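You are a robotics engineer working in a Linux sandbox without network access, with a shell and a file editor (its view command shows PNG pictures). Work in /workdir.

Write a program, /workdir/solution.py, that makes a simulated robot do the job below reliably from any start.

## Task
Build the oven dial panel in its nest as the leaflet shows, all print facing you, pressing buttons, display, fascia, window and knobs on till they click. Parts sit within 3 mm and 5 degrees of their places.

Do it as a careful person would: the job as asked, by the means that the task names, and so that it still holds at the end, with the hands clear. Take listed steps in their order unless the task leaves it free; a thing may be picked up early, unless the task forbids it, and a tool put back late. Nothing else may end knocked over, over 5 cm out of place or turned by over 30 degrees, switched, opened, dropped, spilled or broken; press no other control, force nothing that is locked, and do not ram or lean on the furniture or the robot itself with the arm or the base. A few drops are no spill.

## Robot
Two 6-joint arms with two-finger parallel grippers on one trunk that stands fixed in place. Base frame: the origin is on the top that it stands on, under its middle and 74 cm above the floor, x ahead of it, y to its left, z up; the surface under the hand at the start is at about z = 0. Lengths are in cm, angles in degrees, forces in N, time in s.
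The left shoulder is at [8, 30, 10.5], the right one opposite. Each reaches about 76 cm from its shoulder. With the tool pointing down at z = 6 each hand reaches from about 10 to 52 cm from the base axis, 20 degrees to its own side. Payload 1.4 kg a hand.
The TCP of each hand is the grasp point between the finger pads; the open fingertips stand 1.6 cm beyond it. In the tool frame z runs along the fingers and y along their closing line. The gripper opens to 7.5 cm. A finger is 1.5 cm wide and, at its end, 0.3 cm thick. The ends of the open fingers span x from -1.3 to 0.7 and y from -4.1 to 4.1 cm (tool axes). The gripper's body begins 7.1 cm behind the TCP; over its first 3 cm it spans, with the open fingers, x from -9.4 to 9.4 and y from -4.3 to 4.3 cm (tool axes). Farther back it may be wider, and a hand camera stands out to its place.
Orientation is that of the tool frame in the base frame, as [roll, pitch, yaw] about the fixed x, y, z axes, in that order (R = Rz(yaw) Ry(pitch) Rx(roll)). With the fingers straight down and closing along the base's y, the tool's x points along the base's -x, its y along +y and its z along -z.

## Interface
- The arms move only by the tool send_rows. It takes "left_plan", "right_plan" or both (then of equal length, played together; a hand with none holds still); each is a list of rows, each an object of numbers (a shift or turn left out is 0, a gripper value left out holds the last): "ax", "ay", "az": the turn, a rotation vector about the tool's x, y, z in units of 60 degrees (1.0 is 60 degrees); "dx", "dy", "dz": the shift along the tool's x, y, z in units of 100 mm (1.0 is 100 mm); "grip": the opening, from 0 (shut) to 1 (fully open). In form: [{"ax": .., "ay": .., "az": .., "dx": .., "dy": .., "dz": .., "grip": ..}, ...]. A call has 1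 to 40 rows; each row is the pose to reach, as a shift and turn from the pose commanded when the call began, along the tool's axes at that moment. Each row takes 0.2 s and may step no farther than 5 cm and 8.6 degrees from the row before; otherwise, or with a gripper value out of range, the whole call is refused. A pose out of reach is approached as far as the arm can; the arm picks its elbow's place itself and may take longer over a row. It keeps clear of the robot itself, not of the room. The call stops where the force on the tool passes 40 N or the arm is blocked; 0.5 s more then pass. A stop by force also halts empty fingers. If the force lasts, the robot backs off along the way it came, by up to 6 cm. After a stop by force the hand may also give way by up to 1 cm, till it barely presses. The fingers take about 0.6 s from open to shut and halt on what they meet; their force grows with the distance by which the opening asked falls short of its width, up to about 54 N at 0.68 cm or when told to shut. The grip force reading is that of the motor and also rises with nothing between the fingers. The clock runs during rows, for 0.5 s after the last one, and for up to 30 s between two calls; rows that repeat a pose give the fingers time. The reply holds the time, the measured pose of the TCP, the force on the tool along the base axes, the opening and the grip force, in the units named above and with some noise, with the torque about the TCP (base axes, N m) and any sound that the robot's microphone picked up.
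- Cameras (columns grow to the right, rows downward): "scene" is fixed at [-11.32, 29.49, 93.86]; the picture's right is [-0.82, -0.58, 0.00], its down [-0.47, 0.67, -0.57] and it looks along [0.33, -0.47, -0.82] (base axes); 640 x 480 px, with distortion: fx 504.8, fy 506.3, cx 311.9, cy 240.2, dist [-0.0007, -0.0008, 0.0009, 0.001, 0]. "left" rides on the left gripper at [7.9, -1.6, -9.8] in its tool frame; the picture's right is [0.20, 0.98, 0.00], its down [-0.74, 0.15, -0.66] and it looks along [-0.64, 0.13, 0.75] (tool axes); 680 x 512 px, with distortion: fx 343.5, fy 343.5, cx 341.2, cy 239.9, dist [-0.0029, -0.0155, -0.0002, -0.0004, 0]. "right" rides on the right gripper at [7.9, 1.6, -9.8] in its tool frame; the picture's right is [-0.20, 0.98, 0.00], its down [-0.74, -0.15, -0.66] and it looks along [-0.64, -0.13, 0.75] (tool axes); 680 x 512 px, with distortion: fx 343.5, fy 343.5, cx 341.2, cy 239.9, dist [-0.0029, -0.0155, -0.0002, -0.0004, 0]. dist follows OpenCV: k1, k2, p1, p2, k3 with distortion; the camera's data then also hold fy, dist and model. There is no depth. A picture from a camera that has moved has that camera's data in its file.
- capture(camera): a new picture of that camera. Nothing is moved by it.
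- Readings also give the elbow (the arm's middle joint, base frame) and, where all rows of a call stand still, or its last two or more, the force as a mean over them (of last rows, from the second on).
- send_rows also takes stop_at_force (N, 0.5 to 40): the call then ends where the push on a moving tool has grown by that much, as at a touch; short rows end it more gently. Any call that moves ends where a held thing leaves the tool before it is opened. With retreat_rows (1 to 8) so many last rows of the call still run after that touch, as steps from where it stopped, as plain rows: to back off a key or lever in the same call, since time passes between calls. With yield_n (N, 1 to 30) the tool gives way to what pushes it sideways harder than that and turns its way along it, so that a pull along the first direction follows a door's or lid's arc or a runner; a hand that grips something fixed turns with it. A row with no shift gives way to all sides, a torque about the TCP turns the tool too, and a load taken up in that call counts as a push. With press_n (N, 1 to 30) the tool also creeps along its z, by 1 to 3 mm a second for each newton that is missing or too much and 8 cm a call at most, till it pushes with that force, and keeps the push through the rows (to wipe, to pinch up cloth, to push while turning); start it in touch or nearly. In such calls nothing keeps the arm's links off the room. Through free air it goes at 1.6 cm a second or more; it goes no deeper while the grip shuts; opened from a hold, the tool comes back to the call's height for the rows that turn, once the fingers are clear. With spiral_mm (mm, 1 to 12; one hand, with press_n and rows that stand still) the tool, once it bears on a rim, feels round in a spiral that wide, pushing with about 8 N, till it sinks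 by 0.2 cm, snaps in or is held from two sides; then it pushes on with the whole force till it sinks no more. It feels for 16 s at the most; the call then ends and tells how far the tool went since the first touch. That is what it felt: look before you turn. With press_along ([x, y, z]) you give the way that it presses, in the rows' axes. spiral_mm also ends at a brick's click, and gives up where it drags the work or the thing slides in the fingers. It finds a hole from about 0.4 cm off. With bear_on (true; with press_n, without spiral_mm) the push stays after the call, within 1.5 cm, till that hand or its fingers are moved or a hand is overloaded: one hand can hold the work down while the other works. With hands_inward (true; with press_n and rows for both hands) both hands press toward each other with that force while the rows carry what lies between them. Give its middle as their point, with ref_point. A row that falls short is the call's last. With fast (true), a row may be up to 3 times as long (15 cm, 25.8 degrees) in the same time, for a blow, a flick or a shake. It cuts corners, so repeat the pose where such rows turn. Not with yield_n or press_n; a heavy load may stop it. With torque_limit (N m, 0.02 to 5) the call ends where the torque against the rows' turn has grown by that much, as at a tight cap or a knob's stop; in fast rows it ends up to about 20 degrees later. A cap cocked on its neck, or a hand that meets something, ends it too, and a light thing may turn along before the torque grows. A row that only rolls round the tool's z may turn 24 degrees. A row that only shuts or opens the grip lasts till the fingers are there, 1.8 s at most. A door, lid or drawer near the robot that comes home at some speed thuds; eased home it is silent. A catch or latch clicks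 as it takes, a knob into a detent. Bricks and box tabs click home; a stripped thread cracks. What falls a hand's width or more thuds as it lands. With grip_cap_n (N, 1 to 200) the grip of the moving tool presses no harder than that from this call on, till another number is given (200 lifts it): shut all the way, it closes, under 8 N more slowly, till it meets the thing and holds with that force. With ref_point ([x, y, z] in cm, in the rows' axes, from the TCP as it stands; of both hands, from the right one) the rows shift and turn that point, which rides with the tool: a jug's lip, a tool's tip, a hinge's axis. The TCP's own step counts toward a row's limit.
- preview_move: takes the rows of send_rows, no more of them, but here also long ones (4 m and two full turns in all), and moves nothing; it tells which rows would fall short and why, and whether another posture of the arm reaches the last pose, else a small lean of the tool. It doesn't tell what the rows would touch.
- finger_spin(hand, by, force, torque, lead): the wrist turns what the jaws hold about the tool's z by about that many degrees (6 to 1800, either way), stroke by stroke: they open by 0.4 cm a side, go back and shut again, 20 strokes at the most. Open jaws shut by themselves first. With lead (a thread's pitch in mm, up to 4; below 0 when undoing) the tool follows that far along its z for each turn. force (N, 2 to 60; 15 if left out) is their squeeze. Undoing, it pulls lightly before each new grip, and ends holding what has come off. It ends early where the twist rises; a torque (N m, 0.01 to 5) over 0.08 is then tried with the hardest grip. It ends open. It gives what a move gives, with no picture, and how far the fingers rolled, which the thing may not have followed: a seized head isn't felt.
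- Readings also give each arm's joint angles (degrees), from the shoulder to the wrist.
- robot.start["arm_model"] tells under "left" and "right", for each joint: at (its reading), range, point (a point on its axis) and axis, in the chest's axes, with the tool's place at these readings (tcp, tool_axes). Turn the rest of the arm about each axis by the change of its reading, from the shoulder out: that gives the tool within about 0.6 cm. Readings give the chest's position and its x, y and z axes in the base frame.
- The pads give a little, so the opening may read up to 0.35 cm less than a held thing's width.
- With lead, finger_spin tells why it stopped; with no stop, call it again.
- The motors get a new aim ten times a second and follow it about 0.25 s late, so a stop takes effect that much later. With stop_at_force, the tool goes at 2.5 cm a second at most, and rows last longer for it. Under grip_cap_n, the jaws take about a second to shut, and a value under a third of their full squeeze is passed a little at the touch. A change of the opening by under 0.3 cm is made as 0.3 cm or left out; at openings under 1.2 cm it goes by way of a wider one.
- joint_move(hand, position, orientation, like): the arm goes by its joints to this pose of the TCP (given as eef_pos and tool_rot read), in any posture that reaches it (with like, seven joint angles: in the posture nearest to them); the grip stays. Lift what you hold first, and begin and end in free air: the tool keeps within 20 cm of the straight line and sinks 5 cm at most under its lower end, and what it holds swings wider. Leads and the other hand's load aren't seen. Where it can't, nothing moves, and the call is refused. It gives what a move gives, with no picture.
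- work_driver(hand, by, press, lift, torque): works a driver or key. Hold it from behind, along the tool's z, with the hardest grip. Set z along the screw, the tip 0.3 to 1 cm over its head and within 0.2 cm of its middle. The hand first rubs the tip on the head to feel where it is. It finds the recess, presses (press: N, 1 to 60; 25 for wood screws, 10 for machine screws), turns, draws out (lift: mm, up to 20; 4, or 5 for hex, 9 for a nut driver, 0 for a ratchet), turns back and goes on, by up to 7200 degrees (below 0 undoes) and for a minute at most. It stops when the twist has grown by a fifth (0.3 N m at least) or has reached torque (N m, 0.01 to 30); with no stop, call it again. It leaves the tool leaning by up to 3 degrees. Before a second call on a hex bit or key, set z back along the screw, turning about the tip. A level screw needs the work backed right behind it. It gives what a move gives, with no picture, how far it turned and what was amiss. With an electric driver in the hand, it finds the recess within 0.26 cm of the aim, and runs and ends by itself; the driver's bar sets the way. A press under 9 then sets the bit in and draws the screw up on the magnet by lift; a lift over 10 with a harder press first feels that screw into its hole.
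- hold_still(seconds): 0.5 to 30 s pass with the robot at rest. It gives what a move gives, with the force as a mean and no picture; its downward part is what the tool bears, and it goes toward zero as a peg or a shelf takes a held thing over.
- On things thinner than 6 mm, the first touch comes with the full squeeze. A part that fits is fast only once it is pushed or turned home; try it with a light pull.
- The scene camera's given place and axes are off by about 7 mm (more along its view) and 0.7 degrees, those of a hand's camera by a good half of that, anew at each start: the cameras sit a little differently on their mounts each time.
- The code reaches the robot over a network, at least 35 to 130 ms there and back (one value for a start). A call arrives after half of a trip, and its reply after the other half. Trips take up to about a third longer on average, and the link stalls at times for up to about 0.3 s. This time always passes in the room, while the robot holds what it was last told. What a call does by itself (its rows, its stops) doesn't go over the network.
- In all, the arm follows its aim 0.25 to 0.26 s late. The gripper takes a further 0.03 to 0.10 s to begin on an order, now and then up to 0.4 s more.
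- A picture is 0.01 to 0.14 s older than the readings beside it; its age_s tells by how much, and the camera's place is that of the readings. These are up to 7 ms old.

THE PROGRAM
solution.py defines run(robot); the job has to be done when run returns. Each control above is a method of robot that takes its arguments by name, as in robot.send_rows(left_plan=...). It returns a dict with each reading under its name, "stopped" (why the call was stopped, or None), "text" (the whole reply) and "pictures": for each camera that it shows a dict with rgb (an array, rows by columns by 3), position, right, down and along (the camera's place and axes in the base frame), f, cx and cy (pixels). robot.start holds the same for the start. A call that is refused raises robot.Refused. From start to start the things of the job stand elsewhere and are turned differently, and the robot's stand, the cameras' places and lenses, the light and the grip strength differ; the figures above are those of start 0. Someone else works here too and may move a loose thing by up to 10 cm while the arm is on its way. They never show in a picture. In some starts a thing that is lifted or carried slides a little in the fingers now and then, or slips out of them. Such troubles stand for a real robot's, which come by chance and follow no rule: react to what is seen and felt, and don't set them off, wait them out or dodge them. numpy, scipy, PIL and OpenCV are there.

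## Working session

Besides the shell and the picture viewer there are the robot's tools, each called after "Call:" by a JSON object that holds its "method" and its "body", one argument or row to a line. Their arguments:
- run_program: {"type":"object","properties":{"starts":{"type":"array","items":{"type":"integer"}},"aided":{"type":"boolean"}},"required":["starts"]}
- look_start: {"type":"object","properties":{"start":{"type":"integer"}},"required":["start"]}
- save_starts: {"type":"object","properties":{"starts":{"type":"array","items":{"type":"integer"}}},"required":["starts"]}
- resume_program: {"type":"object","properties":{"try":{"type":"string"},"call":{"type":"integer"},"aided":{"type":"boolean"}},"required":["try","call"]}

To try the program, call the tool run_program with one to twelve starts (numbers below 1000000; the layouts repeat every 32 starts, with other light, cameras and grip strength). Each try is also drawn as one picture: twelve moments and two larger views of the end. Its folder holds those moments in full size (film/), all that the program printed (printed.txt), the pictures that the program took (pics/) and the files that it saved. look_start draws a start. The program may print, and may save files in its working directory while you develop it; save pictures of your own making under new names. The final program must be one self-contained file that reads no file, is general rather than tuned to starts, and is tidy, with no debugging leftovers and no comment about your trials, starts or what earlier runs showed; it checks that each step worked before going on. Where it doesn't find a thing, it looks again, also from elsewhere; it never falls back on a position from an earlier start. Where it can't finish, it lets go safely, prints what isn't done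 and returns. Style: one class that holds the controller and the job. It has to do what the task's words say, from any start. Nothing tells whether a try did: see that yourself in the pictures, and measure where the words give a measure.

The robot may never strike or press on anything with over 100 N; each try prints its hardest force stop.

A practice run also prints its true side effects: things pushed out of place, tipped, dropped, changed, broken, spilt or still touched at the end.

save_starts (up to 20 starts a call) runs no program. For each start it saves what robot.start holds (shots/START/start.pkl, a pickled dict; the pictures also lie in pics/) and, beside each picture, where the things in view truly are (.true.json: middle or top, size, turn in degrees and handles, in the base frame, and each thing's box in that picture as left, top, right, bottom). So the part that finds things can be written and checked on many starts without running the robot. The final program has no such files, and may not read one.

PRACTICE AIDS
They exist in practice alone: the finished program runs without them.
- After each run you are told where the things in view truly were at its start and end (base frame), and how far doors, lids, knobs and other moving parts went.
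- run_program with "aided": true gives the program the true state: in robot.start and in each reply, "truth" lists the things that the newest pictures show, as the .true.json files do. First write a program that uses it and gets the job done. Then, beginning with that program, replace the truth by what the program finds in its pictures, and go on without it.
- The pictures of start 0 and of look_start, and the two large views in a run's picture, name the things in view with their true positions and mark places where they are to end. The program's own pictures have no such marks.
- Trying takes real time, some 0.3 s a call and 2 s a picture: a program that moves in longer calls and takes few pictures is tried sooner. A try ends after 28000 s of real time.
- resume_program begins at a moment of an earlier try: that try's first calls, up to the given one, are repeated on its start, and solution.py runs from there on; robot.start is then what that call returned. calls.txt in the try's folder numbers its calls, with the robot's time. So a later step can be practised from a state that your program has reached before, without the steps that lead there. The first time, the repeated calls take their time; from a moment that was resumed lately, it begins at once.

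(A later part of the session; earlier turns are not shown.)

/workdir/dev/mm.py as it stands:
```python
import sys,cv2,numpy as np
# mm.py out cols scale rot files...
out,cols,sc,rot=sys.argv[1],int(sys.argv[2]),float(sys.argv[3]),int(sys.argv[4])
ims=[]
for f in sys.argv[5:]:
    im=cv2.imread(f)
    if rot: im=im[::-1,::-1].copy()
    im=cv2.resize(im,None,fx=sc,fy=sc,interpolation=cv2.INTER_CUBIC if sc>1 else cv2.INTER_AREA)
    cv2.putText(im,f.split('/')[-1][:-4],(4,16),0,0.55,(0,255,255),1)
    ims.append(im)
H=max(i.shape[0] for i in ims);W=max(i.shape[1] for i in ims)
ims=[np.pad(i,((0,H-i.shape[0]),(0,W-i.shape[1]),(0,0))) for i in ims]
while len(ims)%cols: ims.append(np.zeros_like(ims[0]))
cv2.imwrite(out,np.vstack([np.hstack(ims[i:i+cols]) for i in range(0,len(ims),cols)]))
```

View /workdir/view/a.png

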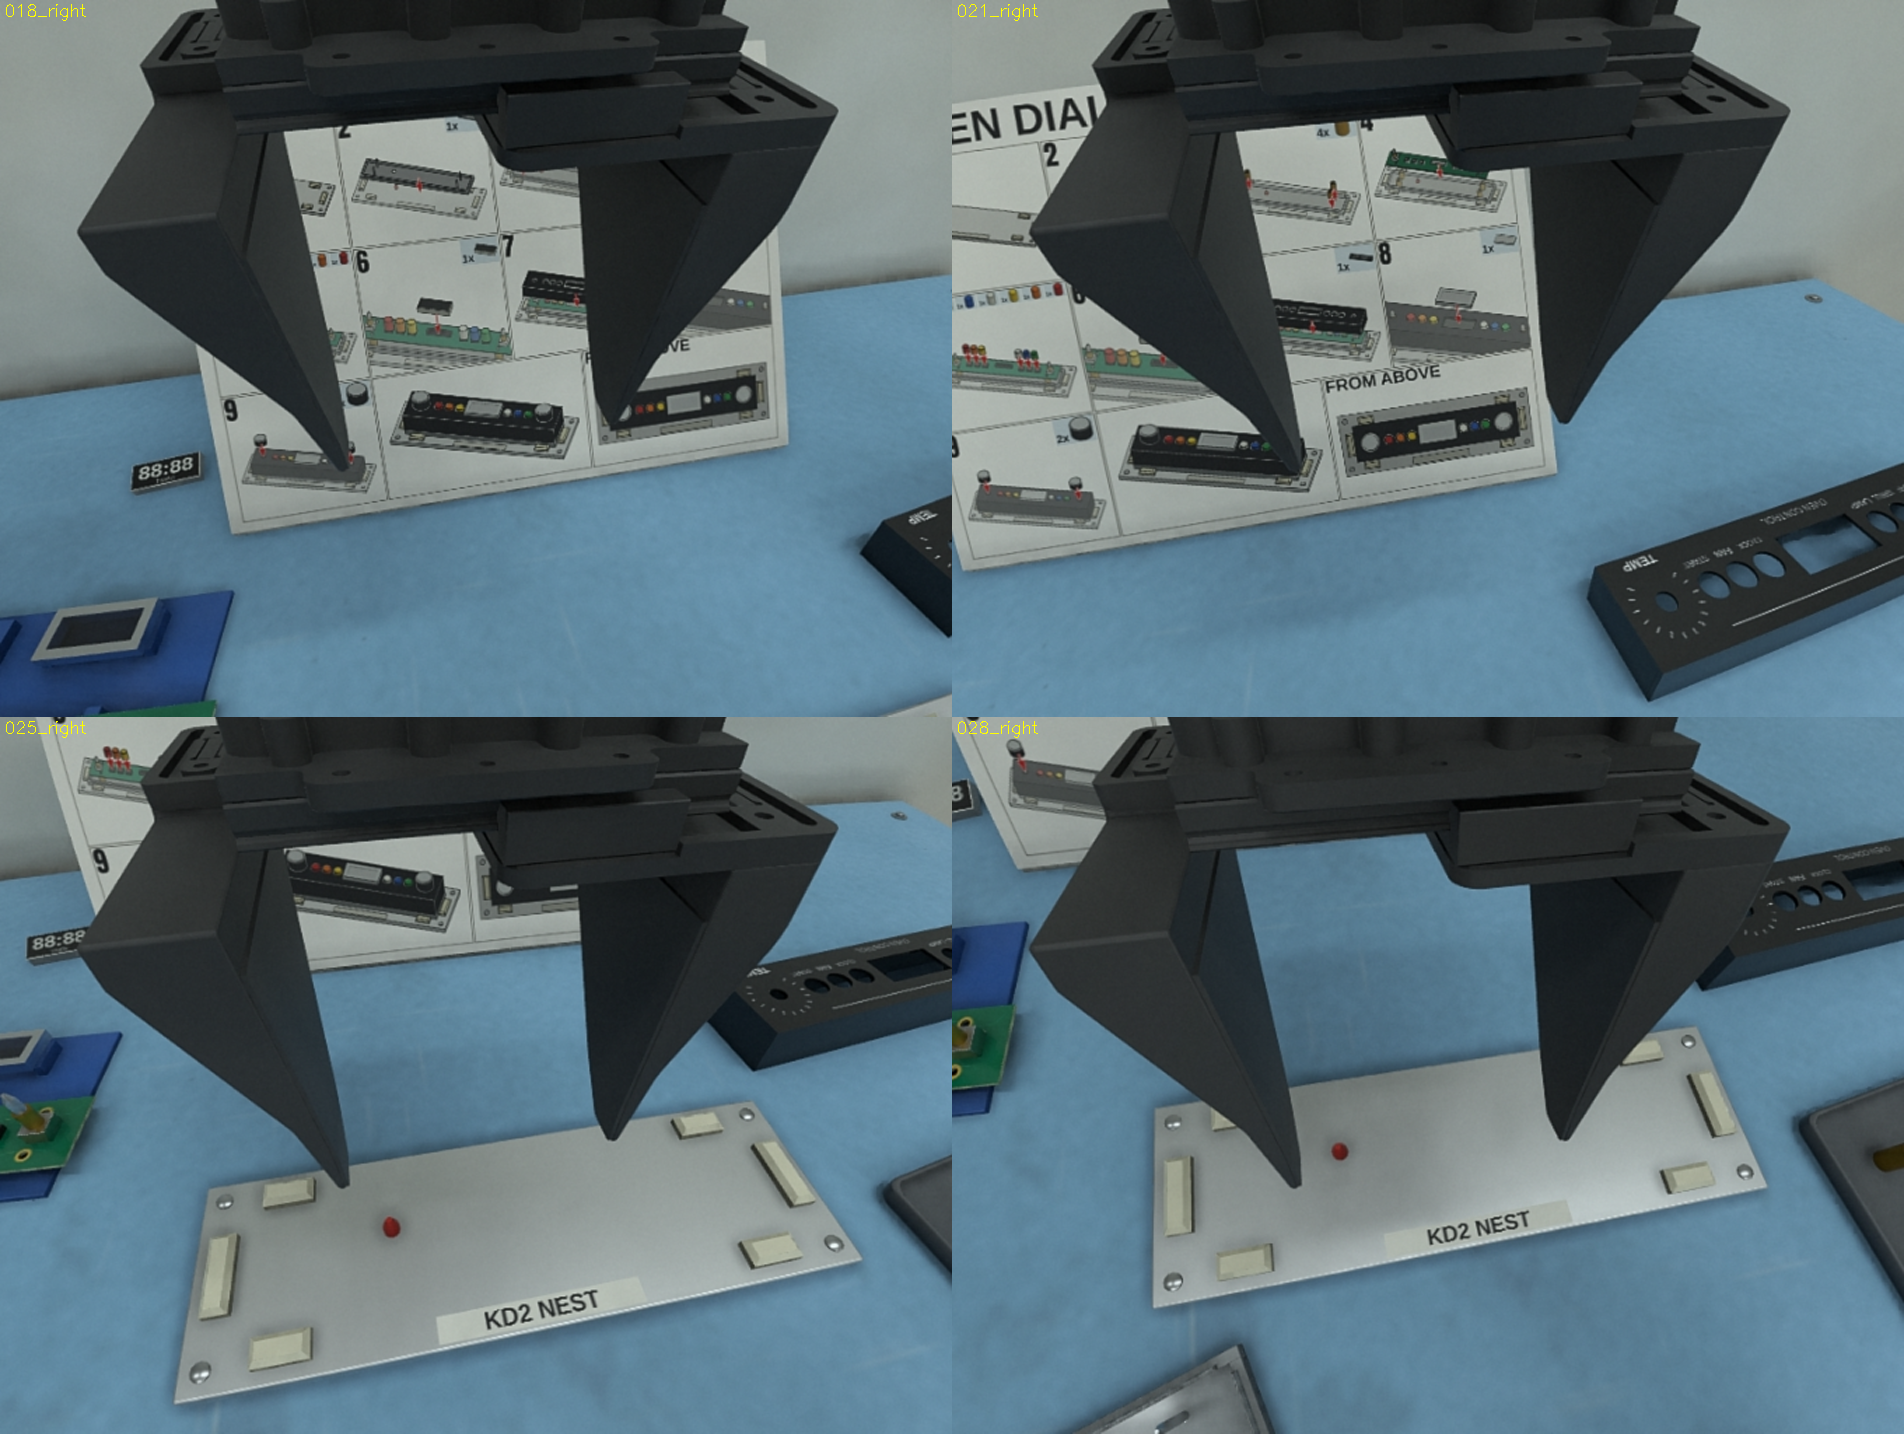

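```bash
cd /workdir
cat > dev/kin.py <<'E'
import numpy as np, pickle, json
from scipy.spatial.transform import Rotation as Rot
s=pickle.load(open('/workdir/shots/0/start.pkl','rb'))
def canon(m,chest=np.array([0,0,10.5])):
    keep=[0,1,3,4,5,6]
    at=np.array(m['at'])[keep]; P=np.array(m['point'])[keep]+chest; A=np.array(m['axis'])[keep]; A/=np.linalg.norm(A,axis=1)[:,None]
    tcp=np.array(m['tcp'])+chest; T=np.array(m['tool_axes'])
    q=np.array([0,0,90,90,90,0.])
    R=np.eye(3); t=np.zeros(3)
    for i in range(6):
        print(i,np.round(R@P[i]+t,2),np.round(R@A[i],4))
        r=Rot.from_rotvec(np.radians(q[i]-at[i])*A[i]).as_matrix()
        t=R@(P[i]-r@P[i])+t; R=R@r
    print(np.round(R@tcp+t,2)); print(np.round(R@T.T,4))
for k in [0,1,5]:
  s=pickle.load(open(f'/workdir/shots/{k}/start.pkl','rb'))
  for h in ['left','right']: print(h); canon(s['arm_model'][h])
E
python3 dev/kin.py; python3 - <<'E'
import pickle
L=pickle.load(open('/workdir/runs/004_start0/log.pkl','rb'))
for t,c,r in L: print(t,[ (x['name'],x['centre'],x['size'],x['yaw']) for x in r['truth'] if 'button' not in x['name'] and 'spacer' not in x['name'] and 'knob' not in x['name'] and x['name'] not in('grey back plate','dial board','black fascia','digit display')])
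E
```

```text
left
0 [ 6.   30.    6.41] [ 0.  0. -1.]
1 [ 8.  30.  10.5] [-1.e-04  1.e+00  0.e+00]
2 [ 8.   30.   36.91] [-1.e-04  1.e+00 -0.e+00]
3 [32.5 30.  42.9] [-1.e-04  1.e+00  0.e+00]
4 [36.45 30.   35.5 ] [ 1.e+00  1.e-04 -0.e+00]
5 [32.5  30.   31.97] [-0.  0.  1.]
[28.1  30.   18.87]
[[-1.e+00 -0.e+00  0.e+00]
 [-1.e-04  1.e+00 -0.e+00]
 [-0.e+00 -0.e+00 -1.e+00]]
right
0 [  6.   -30.     6.41] [0. 0. 1.]
1 [  8.   -29.99  10.5 ] [0. 1. 0.]
2 [  7.99 -30.    36.91] [0. 1. 0.]
3 [ 32.5 -30.   42.9] [0. 1. 0.]
4 [ 36.46 -30.    35.5 ] [-1.e+00  0.e+00 -1.e-04]
5 [ 32.5  -29.99  31.97] [ 1.e-04 -0.e+00 -1.e+00]
[ 28.1  -30.    18.88]
[[-1.e+00 -0.e+00  1.e-04]
 [-0.e+00  1.e+00 -0.e+00]
 [-0.e+00 -1.e-04 -1.e+00]]
left
0 [ 6.   30.    6.41] [ 0.  0. -1.]
1 [ 8.  30.  10.5] [-0.  1.  0.]
2 [ 8.   29.99 36.91] [-0.  1.  0.]
3 [32.5 30.  42.9] [-0.  1.  0.]
4 [36.45 30.   35.5 ] [ 1.e+00  0.e+00 -1.e-04]
5 [32.5  30.   31.97] [1.e-04 0.e+00 1.e+00]
[28.1  30.   18.87]
[[-1.e+00 -0.e+00 -1.e-04]
 [ 0.e+00  1.e+00 -0.e+00]
 [ 0.e+00 -0.e+00 -1.e+00]]
right
0 [  6.   -30.     6.41] [0. 0. 1.]
1 [  8.  -30.   10.5] [-1.e-04  1.e+00  0.e+00]
2 [  8.  -30.   36.9] [-1.e-04  1.e+00 -0.e+00]
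3 [ 32.5 -30.   42.9] [-1.e-04  1.e+00 -0.e+00]
4 [ 36.45 -30.    35.5 ] [-1.e+00 -1.e-04  0.e+00]
5 [ 32.5  -30.    31.97] [-1.e-04  0.e+00 -1.e+00]
[ 28.1  -30.    18.87]
[[-1.e+00 -1.e-04 -1.e-04]
 [-1.e-04  1.e+00  0.e+00]
 [ 0.e+00 -0.e+00 -1.e+00]]
left
0 [ 6.   30.    6.41] [ 0.  0. -1.]
1 [ 8.  30.  10.5] [-1.e-04  1.e+00  0.e+00]
2 [ 8.   29.99 36.9 ] [-1.e-04  1.e+00  0.e+00]
3 [32.5 30.  42.9] [-1.e-04  1.e+00 -0.e+00]
4 [36.45 30.01 35.5 ] [1.e+00 1.e-04 1.e-04]
5 [32.5  30.   31.97] [-0. -0.  1.]
[28.1  30.   18.88]
[[-1.e+00  0.e+00  0.e+00]
 [-1.e-04  1.e+00  0.e+00]
 [-0.e+00  0.e+00 -1.e+00]]
right
0 [  6.   -30.     6.41] [0. 0. 1.]
1 [  8.  -30.   10.5] [-0.  1.  0.]
2 [  8.   -29.99  36.9 ] [-0.  1.  0.]
3 [ 32.5  -30.    42.91] [-0.  1.  0.]
4 [ 36.45 -30.    35.5 ] [-1.e+00 -0.e+00  1.e-04]
5 [ 32.5  -30.    31.98] [-1.e-04 -1.e-04 -1.e+00]
[ 28.1  -30.01  18.87]
[[-1.e+00 -1.e-04 -1.e-04]
 [-1.e-04  1.e+00 -1.e-04]
 [ 0.e+00 -1.e-04 -1.e+00]]
a []
b []
c []
d []
e []
f []
nest []
nest []
board []
plate []
fascia []
tray []
```

```bash
cd /workdir; cat > dev/xlib.py <<'E'
import numpy as np, cv2, pickle, time
from scipy.spatial.transform import Rotation as Rot
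DOWN=np.diag([-1.,1.,-1.])
def Rz(a): return Rot.from_euler('z',a,degrees=True).as_matrix()
def Ry(a): return Rot.from_euler('y',a,degrees=True).as_matrix()
def Rx(a): return Rot.from_euler('x',a,degrees=True).as_matrix()
BASE={'left':np.array([6,30,10.5]),'right':np.array([6,-30,10.5])}
LO=np.array([-140,-88,2,-88,-88,-118.]);HI=np.array([140,118,175,88,88,118.])
L1,L2,B2=26.4,np.hypot(24.5,6),np.degrees(np.arctan2(6,24.5))
def fk(h,q):
    R=Rz(q[0]); p=BASE[h]+R@[2,0,0]
    R=R@Ry(q[1]); p=p+R@[0,0,L1]
    R=R@Ry(q[2]-90); p=p+R@[24.5,0,6]
    R=R@Ry(q[3]-90); p=p+R@[0,0,-7.4]
    R=R@Rx(q[4])@Rz(q[5])@DOWN
    return p+R@[4.4,0,16.63],R
def ik(h,p,R):
    W=np.asarray(p)-R@[4.4,0,16.63]-BASE[h]
    a=np.degrees(np.arctan2(W[1],W[0])); M=Rz(-a)@R@DOWN
    s,b,c=Rot.from_matrix(M).as_euler('YXZ',degrees=True)
    J=Rz(-a)@W-[2,0,0]+Ry(s)@[0,0,7.4]
    d=np.hypot(J[0],J[2]); ca=(d*d-L1*L1-L2*L2)/(2*L1*L2)
    if abs(ca)>1: return None
    e=np.degrees(np.arccos(ca))
    q2=np.degrees(np.arctan2(J[0],J[2])-np.arctan2(L2*np.sin(np.radians(e)),L1+L2*ca))
    q3=e+B2
    return np.array([a,q2,q3,s+180-q2-q3,b,c])
def margin(q): return -99 if q is None else min((q-LO).min(),(HI-q).min())
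class X:
    def __init__(s,robot):
        s.r=robot; s.last=robot.start; s.n=0; s.log=[]
    def pose(s,h):
        return np.array(s.last[h+'_eef_pos'],float),Rot.from_euler('xyz',s.last[h+'_tool_rot'],degrees=True).as_matrix()
    def send(s,h,poses,grip=None,quiet=False,**kw):
        p0,R0=s.pose(h); rows=[]
        for p,R in poses:
            a=np.degrees(Rot.from_matrix(R0.T@R).as_rotvec())/60; e=R0.T@(p-p0)/10
            row=dict(ax=float(a[0]),ay=float(a[1]),az=float(a[2]),dx=float(e[0]),dy=float(e[1]),dz=float(e[2]))
            if grip is not None: row['grip']=grip
            rows.append(row)
        t=time.time()
        s.last=s.r.send_rows(**{h+'_plan':rows},**kw)
        ex=[l for l in s.last['text'].split('\n') if not l.startswith(('left_','right_','chest','clock','right joints','left joints'))]
        if not quiet: print('move',len(rows),round(time.time()-t,2),s.last['stopped'],s.last[h+'_eef_pos'],s.last[h+'_tool_rot'],s.last[h+'_wrist_force'],s.last[h+'_gripper_width'],s.last[h+'_grip_force'],ex)
        return s.last
    def line(s,h,p,R=None,step=4.5,n=1,**kw):
        p0,R0=s.pose(h); p=np.array(p,float)
        if R is None: R=R0
        rv=Rot.from_matrix(R0.T@R).as_rotvec()
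        n=int(max(n,np.ceil(np.linalg.norm(p-p0)/step),np.ceil(np.degrees(np.linalg.norm(rv))/8)))
        return s.send(h,[(p0+(p-p0)*i/n,R0@Rot.from_rotvec(rv*i/n).as_matrix()) for i in range(1,n+1)],**kw)
    def rel(s,h,d,**kw): return s.line(h,s.pose(h)[0]+d,**kw)
    def grip(s,h,g,**kw): return s.send(h,[s.pose(h)],grip=g,**kw)
    def go(s,h,p,R,it=0,**kw):
        q1=ik(h,p,R)
        if margin(q1)<1: print('UNREACHABLE',p,q1); return False
        q0=ik(h,*s.pose(h))
        for n in range(1,80):
            P=[fk(h,q0+(q1-q0)*i/n) for i in range(n+1)]
            if all(np.linalg.norm(a[0]-b[0])<4.6 and np.degrees(Rot.from_matrix(a[1].T@b[1]).magnitude())<8 for a,b in zip(P,P[1:])): break
        P=P[1:]
        while P:
            s.send(h,P[:38],**kw); P=P[38:]
        for k in range(it): s.line(h,p,R)
        return True
    def cap(s,c,tag=''):
        r=s.r.capture(camera=c)
        s.log.append((tag,c,r['pictures'][c],{k:v for k,v in s.last.items() if k not in('pictures','truth','text')},r.get('truth'))); print('cap',tag,len(s.log)-1)
        return r['pictures'][c]
    def save(s): pickle.dump(s.log,open('log.pkl','wb'))
    def view(s,h,tgt,yaw,tilt,z,tag,side=0,back=3.0,roll=0):
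        """put the target `back` cm on the camera's side of the TCP"""
        R=Rz(yaw)@Ry(tilt)@Rx(roll)@DOWN
        cam=np.array([7.9,1.6 if h=='right' else -1.6,-9.8]); ray=R@(np.array([back,side,0])-cam)
        c=np.array(tgt,float)-ray*((z+(R@cam)[2]-tgt[2])/-ray[2])
        if s.go(h,c-R@cam,R): return s.cap(h,tag)
E
cat > dev/t.py <<'E'
from xlib import *
for k in [0,5]:
  s=pickle.load(open(f'/workdir/shots/{k}/start.pkl','rb'))
  x=X(type('r',(),{'start':s}))
  for h in ['left','right']:
    q=ik(h,*x.pose(h)); print(q.round(1),s[h+'_joint angles'],fk(h,q)[0],x.pose(h)[0])
for tilt in [-45,-30,-15,0,10,20,30,40]:
  for roll in [0,90]:
    out=[]
    for z in [1,5,10,15,20,25]:
        ok=[r for r in range(5,80) if margin(ik('right',[6+r,-30,z],Ry(tilt)@Rz(roll)@DOWN))>1]
        out.append((z,ok[0],ok[-1]) if ok else (z,))
    print(tilt,roll,out)
E
cd dev; python3 t.py
```

```text
[-0.5 24.9 75.  80.6 -0.4  0.5] [0.5, 24.8, 0.0, 75.1, 80.6, 89.6, 0.5] [39.68 29.54 12.16] [39.68 29.54 12.16]
[-78.1  16.   86.2  77.4  -0.5  77.8] [-78.1, 16.0, 0.0, 86.2, 77.4, 90.5, -77.8] [  8.63 -63.94  12.56] [  8.63 -63.94  12.56]
[-0.5 24.8 76.9 78.9 -0.4  0.5] [0.5, 24.7, 0.0, 77.0, 78.8, 89.6, 0.5] [39.65 29.54 11.43] [39.65 29.54 11.43]
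[-58.5   1.6 102.   76.4  -0.7  58.7] [-58.6, 1.6, 0.0, 102.1, 76.4, 90.7, -58.8] [ 16.02 -53.96  12.96] [ 16.02 -53.96  12.96]
-45 0 [(1, 13, 66), (5, 11, 65), (10, 9, 63), (15, 9, 61), (20, 9, 58), (25, 9, 54)]
-45 90 [(1, 7, 69), (5, 10, 69), (10, 12, 67), (15, 13, 65), (20, 14, 63), (25, 15, 59)]
-30 0 [(1, 6, 60), (5, 5, 58), (10, 5, 56), (15, 6, 53), (20, 9, 50), (25, 14, 45)]
-30 90 [(1, 5, 64), (5, 8, 63), (10, 10, 61), (15, 11, 58), (20, 13, 55), (25, 16, 51)]
-15 0 [(1, 5, 53), (5, 5, 52), (10, 5, 49), (15, 8, 46), (20, 14, 39), (25,)]
-15 90 [(1, 5, 57), (5, 5, 56), (10, 7, 54), (15, 11, 51), (20, 16, 45), (25,)]
0 0 [(1, 5, 46), (5, 5, 44), (10, 5, 40), (15, 11, 33), (20,), (25,)]
0 90 [(1, 5, 51), (5, 5, 49), (10, 7, 45), (15, 15, 37), (20,), (25,)]
10 0 [(1, 5, 41), (5, 5, 38), (10, 5, 33), (15,), (20,), (25,)]
10 90 [(1, 5, 45), (5, 5, 42), (10, 9, 36), (15,), (20,), (25,)]
20 0 [(1, 5, 35), (5, 5, 32), (10, 6, 24), (15,), (20,), (25,)]
20 90 [(1, 5, 38), (5, 5, 34), (10, 14, 22), (15,), (20,), (25,)]
30 0 [(1, 5, 29), (5, 5, 25), (10,), (15,), (20,), (25,)]
30 90 [(1, 5, 31), (5, 5, 25), (10,), (15,), (20,), (25,)]
40 0 [(1, 5, 24), (5, 5, 19), (10,), (15,), (20,), (25,)]
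40 90 [(1, 5, 24), (5, 5, 16), (10,), (15,), (20,), (25,)]
```

```bash
cd /workdir; cat > dev/e2.py <<'E'
def run(robot):
    x=X(robot); h='right'
    def az(h,t): return np.degrees(np.arctan2(t[1]-BASE[h][1],t[0]-BASE[h][0]))
    def views(h,t,tag,z,lst):
        for dy,tilt,dz,back in lst:
            x.view(h,t,az(h,t)+dy,tilt,z+dz,tag,back=back)
    def up(h):
        q=ik(h,*x.pose(h)); p,R=x.pose(h)
        x.go(h,[p[0],p[1],12],Rz(q[0]+q[5])@DOWN)
    A=[(0,15,0,3),(0,0,2,4),(-70,25,0,3),(-100,0,1,3),(0,-20,2,4),(70,25,0,3),(100,0,1,3)]
    views(h,[21,-50,1],'tray',7,A[:3]); views(h,[26,-59,1],'tray',6,A[2:]); up(h)
    views(h,[40.8,-56.5,3.3],'fascia',8,[(0,0,0,3),(-90,25,0,3),(90,25,0,3)])
    views(h,[40.1,-50,3.3],'fascia',8,A)
    views(h,[39.4,-43.5,3.3],'fascia',8,[(0,0,0,3),(-90,25,0,3),(90,25,0,3)]); up(h)
    views(h,[28,-25,.5],'nest',5,[(0,20,0,3),(-90,25,0,3),(90,25,0,3)])
    views(h,[28,-18,.5],'nest',6,A)
    views(h,[28,-10,.5],'nest',5,[(0,20,0,3),(-90,25,0,3),(90,25,0,3)]); up(h)
    x.go(h,[25,-45,13],DOWN)
    h='left'
    views(h,[38.9,21,2.5],'board',8,[(0,10,0,3),(-90,25,0,3),(90,25,0,3)])
    views(h,[38.5,13.9,2.5],'board',8,A)
    views(h,[38.1,6,2.5],'board',8,[(0,5,0,3),(-90,25,0,3),(90,25,0,3)])
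    views(h,[45,18,1],'rest',8,[(0,0,0,3),(-90,25,0,3),(90,25,0,3)])
    views(h,[45,9,1],'rest',8,[(0,0,0,3),(-90,25,0,3),(90,25,0,3)])
    up(h); x.go(h,[40,18,12],DOWN)
    x.view(h,[58.4,9.6,.6],-20,-25,7,'display',back=0)
    x.view(h,[58.4,9.6,.6],-10,-30,5,'display',back=0)
    x.go(h,[40,18,12],DOWN)
    views(h,[13,9,.5],'plate',7,[(0,20,0,3),(-60,25,0,3),(90,25,0,3)])
    views(h,[15,2.4,.5],'plate',7,A)
    views(h,[17,-4,.5],'plate',7,[(0,10,0,3),(-90,25,0,3),(90,25,0,3)]); up(h)
    x.go(h,[30,25,12],DOWN)
    for g in [.75,.5,.37,.19,0]:
        x.grip(h,g); x.cap(h,'grip')
    x.save()
E
cat dev/xlib.py dev/e2.py > solution.py
```

```text
(no output)
```

Call:
{"method": "run_program", "body": {
  "starts": [0]
}}

```text
start 0: the program ran to its end; ended at 195 s after 134 calls; force stops 0; side effects: none; picture: runs/005_start0/film.png
truly, at the start (base frame, cm): grey back plate middle [15.0, 2.4, 1.4], turned -73.0 degrees; dial board middle [38.5, 13.9, 3.1], turned -93.0 degrees; brass spacer middle [23.8, -42.8, 1.3], turned -82.0 degrees; brass spacer middle [24.4, -46.6, 1.3], turned -82.0 degrees; brass spacer middle [25.0, -50.4, 1.3], turned -82.0 degrees; brass spacer middle [25.5, -54.1, 1.3], turned -82.0 degrees; red button middle [20.4, -55.5, 1.3], turned -82.0 degrees; orange button middle [18.7, -43.6, 1.3], turned -82.0 degrees; yellow button middle [21.6, -63.4, 1.3], turned -82.0 degrees; white button middle [19.9, -51.5, 1.3], turned -82.0 degrees; blue button middle [21.0, -59.4, 1.3], turned -82.0 degrees; green button middle [19.3, -47.6, 1.3], turned -82.0 degrees; silver-topped knob middle [26.1, -58.2, 1.3], turned -82.0 degrees; silver-topped knob middle [26.8, -62.8, 1.3], turned -82.0 degrees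; digit display middle [58.4, 9.6, 0.6], turned -84.0 degrees; black fascia middle [40.1, -50.0, 1.7], turned 96.0 degrees
truly, at the end (base frame, cm): grey back plate middle [15.0, 2.4, 1.4], turned -73.0 degrees; dial board middle [38.5, 13.9, 3.1], turned -93.0 degrees; brass spacer middle [23.8, -42.8, 1.3], turned -82.0 degrees; brass spacer middle [24.4, -46.6, 1.3], turned -82.0 degrees; brass spacer middle [25.0, -50.4, 1.3], turned -82.0 degrees; brass spacer middle [25.5, -54.1, 1.3], turned -82.0 degrees; red button middle [20.4, -55.5, 1.3], turned -82.0 degrees; orange button middle [18.7, -43.6, 1.3], turned -82.0 degrees; yellow button middle [21.6, -63.4, 1.3], turned -82.0 degrees; white button middle [19.9, -51.5, 1.3], turned -82.0 degrees; blue button middle [21.0, -59.4, 1.3], turned -82.0 degrees; green button middle [19.3, -47.6, 1.3], turned -82.0 degrees; silver-topped knob middle [26.1, -58.2, 1.3], turned -82.0 degrees; silver-topped knob middle [26.8, -62.8, 1.3], turned -82.0 degrees; digit display middle [58.4, 9.6, 0.6], turned -84.0 degrees; black fascia middle [40.1, -50.0, 1.7], turned 96.0 degrees
 -4.5, 0.2] 7.5 0.1 []
cap plate 45
move 8 1.06 None [11.34, 7.81, 7.03] [-179.9, -21.4, 80.0] [1.6, -4.2, 1.1] 7.5 0.1 ["left hand out of reach, approached as far as the arm can: row 5 (row 5: the arm would meet the robot's body; short by 0.4 cm and 9.0 degrees)"]
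cap plate 46
move 16 2.69 None [15.79, 8.66, 6.89] [179.7, -25.0, -162.8] [0.1, -1.5, 1.1] 7.5 0.1 []
cap plate 47
move 12 1.9 None [14.48, 0.66, 7.45] [-179.8, -13.4, 109.5] [-0.9, 4.9, -1.2] 7.5 0.1 []
cap plate 48
move 2 0.77 None [13.93, 1.17, 8.72] [-179.5, -1.3, 107.6] [1.2, -5.2, 1.2] 7.5 0.1 []
cap plate 49
move 10 1.43 None [12.91, 2.13, 7.61] [174.6, -15.8, 60.8] [0.7, 0.6, 1.1] 7.5 0.0 ["left hand out of reach, approached as far as the arm can: row 8 (row 8: the arm would meet the robot's body; short by 0.2 cm and 7.0 degrees)"]
cap plate 50
move 7 0.74 None [13.01, 2.27, 7.55] [175.1, -16.3, 59.3] [1.0, 1.5, 0.7] 7.5 0.1 ["left hand out of reach, approached as far as the arm can: row 1 (row 1: the arm would meet the robot's body; short by 0.6 cm and 6.0 degrees)"]
cap plate 51
move 8 1.35 None [12.88, 4.54, 8.82] [179.3, 18.5, 106.6] [0.2, -3.1, 0.8] 7.5 0.2 []
cap plate 52
move 11 1.87 None [17.36, 1.4, 7.07] [-179.0, -24.3, 177.3] [-3.9, 2.9, -1.2] 7.5 0.0 []
cap plate 53
move 6 1.23 None [15.13, 0.69, 7.82] [179.0, -0.9, -151.3] [1.5, -1.2, -0.5] 7.5 0.0 []
cap plate 54
move 13 2.29 None [16.32, -4.98, 7.46] [179.7, -9.0, 109.0] [0.2, -0.1, -0.5] 7.5 0.1 []
cap plate 55
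move 12 2.16 None [14.55, -3.53, 6.36] [179.3, -22.8, 27.3] [0.5, -2.1, -1.0] 7.5 0.1 ["left hand out of reach, approached as far as the arm can: row 12 (row 12: the arm would meet the robot's body; short by 0.4 cm and 10.0 degrees)"]
cap plate 56
move 22 4.14 None [19.4, -4.22, 7.02] [180.0, -24.6, -163.7] [-0.2, -0.1, -1.2] 7.5 0.1 []
cap plate 57
move 4 1.19 None [19.83, -4.37, 11.87] [-179.7, -0.6, -164.7] [-1.0, 3.9, -2.9] 7.5 0.0 []
move 8 1.77 None [30.02, 24.9, 12.44] [179.8, 0.1, -179.8] [2.1, -1.6, 1.0] 7.5 0.0 []
move 1 0.78 None [29.94, 25.01, 12.38] [179.7, 0.0, -179.8] [2.7, -0.4, 2.1] 5.59 0.0 []
cap grip 58
move 1 0.75 None [29.9, 24.99, 12.43] [-179.9, 0.0, 179.8] [1.8, -1.0, 1.6] 3.8 0.1 []
cap grip 59
move 1 0.74 None [29.9, 24.97, 12.47] [-180.0, 0.1, 179.7] [2.9, -0.8, 0.3] 2.81 0.2 []
cap grip 60
move 1 0.85 None [29.9, 24.96, 12.46] [-179.9, 0.1, 179.8] [1.4, -0.4, 0.2] 1.4 0.1 []
cap grip 61
move 1 0.58 None [29.91, 24.95, 12.43] [-179.9, 0.2, 179.7] [2.7, -0.7, 0.5] 0.0 41.3 []
cap grip 62
```

```bash
cd /workdir; cat > dev/ml.py <<'E'
import sys,cv2,numpy as np,pickle
# ml.py log out cols scale idx[:x0,y0,x1,y1]...   (pictures are shown turned upright)
L=pickle.load(open(sys.argv[1],'rb')); out,cols,sc=sys.argv[2],int(sys.argv[3]),float(sys.argv[4])
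ims=[]
for a in sys.argv[5:]:
    i=int(a.split(':')[0]); im=L[i][2]['rgb'][::-1,::-1,::-1].copy()
    if ':' in a:
        x0,y0,x1,y1=map(int,a.split(':')[1].split(',')); im=im[y0:y1,x0:x1]
    im=cv2.resize(im,None,fx=sc,fy=sc,interpolation=cv2.INTER_CUBIC if sc>1 else cv2.INTER_AREA)
    cv2.putText(im,f'{i} {L[i][0]}',(4,16),0,0.55,(0,255,255),1); ims.append(im)
H=max(i.shape[0] for i in ims);W=max(i.shape[1] for i in ims)
ims=[np.pad(i,((0,H-i.shape[0]),(0,W-i.shape[1]),(0,0))) for i in ims]
while len(ims)%cols: ims.append(np.zeros_like(ims[0]))
cv2.imwrite(out,np.vstack([np.hstack(ims[i:i+cols]) for i in range(0,len(ims),cols)]))
E
grep -c . runs/005_start0/printed.txt; grep -E "^cap|UNRE" runs/005_start0/printed.txt | cut -c1-16 | tr '\n' ';'; python3 dev/ml.py runs/005_start0/log.pkl view/a.png 3 0.95 $(seq 26 34)
```

```text
155
cap tray 0;cap tray 1;cap tray 2;cap tray 3;cap tray 4;cap tray 5;cap tray 6;cap tray 7;UNREACHABLE [ 41;UNREACHABLE [ 39;cap fascia 8;UNREACHABLE [ 42;cap fascia 9;UNREACHABLE [ 40;cap fascia 10;cap fascia 11;UNREACHABLE [ 41;cap fascia 12;cap fascia 13;cap fascia 14;cap fascia 15;cap nest 16;cap nest 17;cap nest 18;cap nest 19;cap nest 20;cap nest 21;cap nest 22;cap nest 23;cap nest 24;cap nest 25;cap nest 26;cap nest 27;cap nest 28;cap board 29;cap board 30;cap board 31;UNREACHABLE [39.;cap board 32;cap board 33;cap board 34;cap board 35;UNREACHABLE [41.;cap board 36;UNREACHABLE [38.;cap board 37;cap board 38;cap rest 39;cap rest 40;cap rest 41;UNREACHABLE [44.;cap rest 42;UNREACHABLE [47.;UNREACHABLE [np.;cap display 43;cap display 44;cap plate 45;cap plate 46;cap plate 47;cap plate 48;cap plate 49;cap plate 50;cap plate 51;cap plate 52;cap plate 53;cap plate 54;cap plate 55;cap plate 56;cap plate 57;cap grip 58;cap grip 59;cap grip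 60;cap grip 61;cap grip 62;
```

View /workdir/view/a.png

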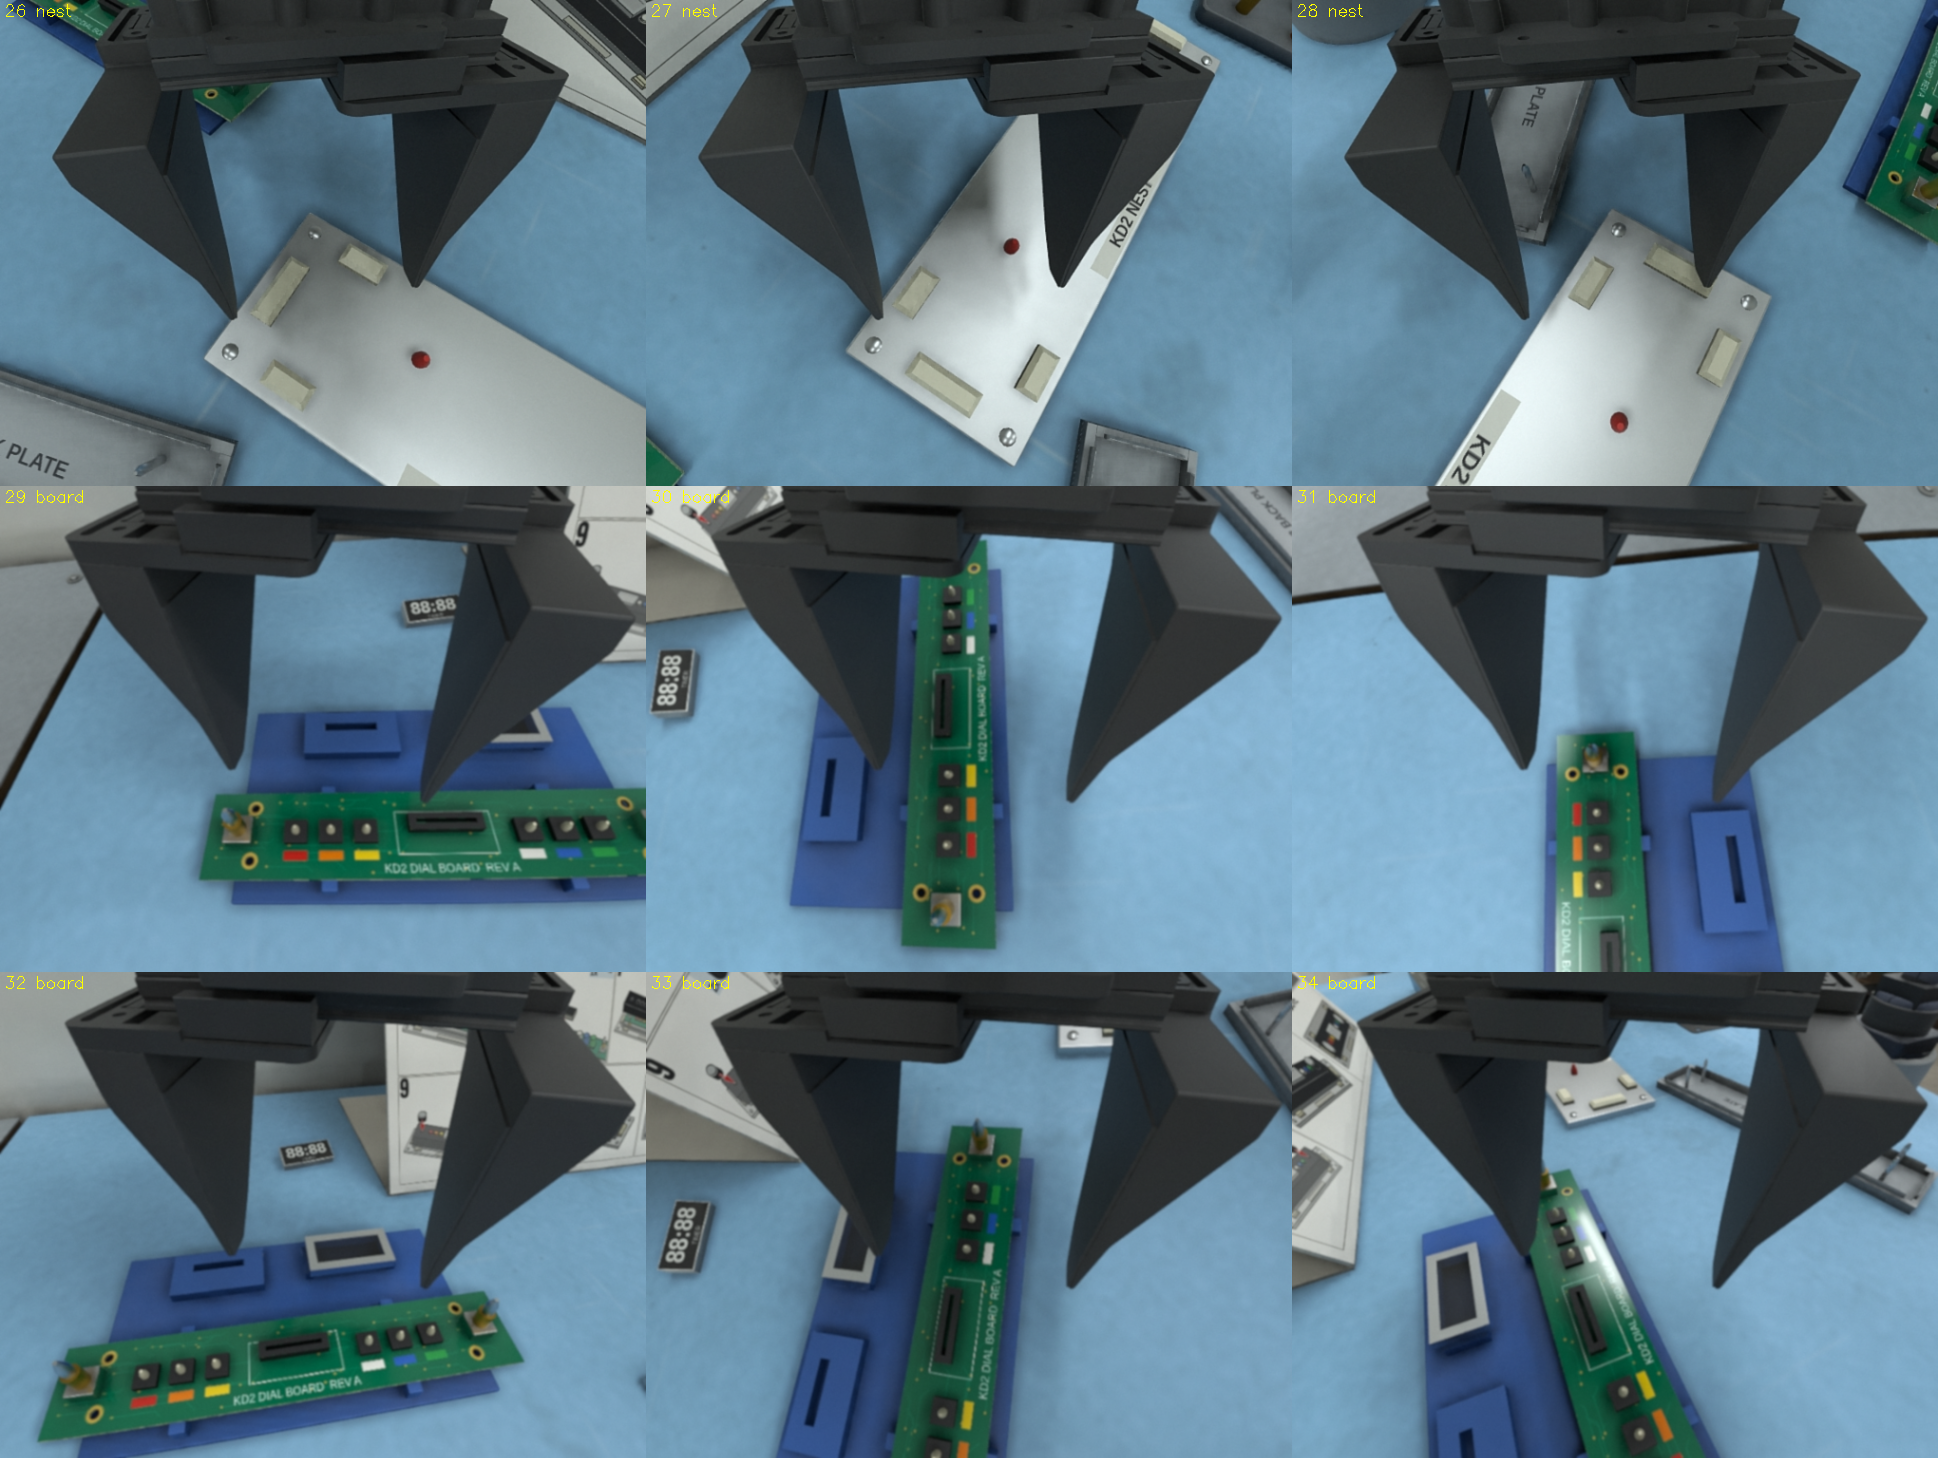

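```bash
cd /workdir; python3 dev/ml.py runs/005_start0/log.pkl view/a.png 3 0.95 45 47 48 53 54 57 8 9 15;  python3 dev/ml.py runs/005_start0/log.pkl view/b.png 3 0.95 0 3 4 39 41 44 59 61 62
```

```text
(no output)
```

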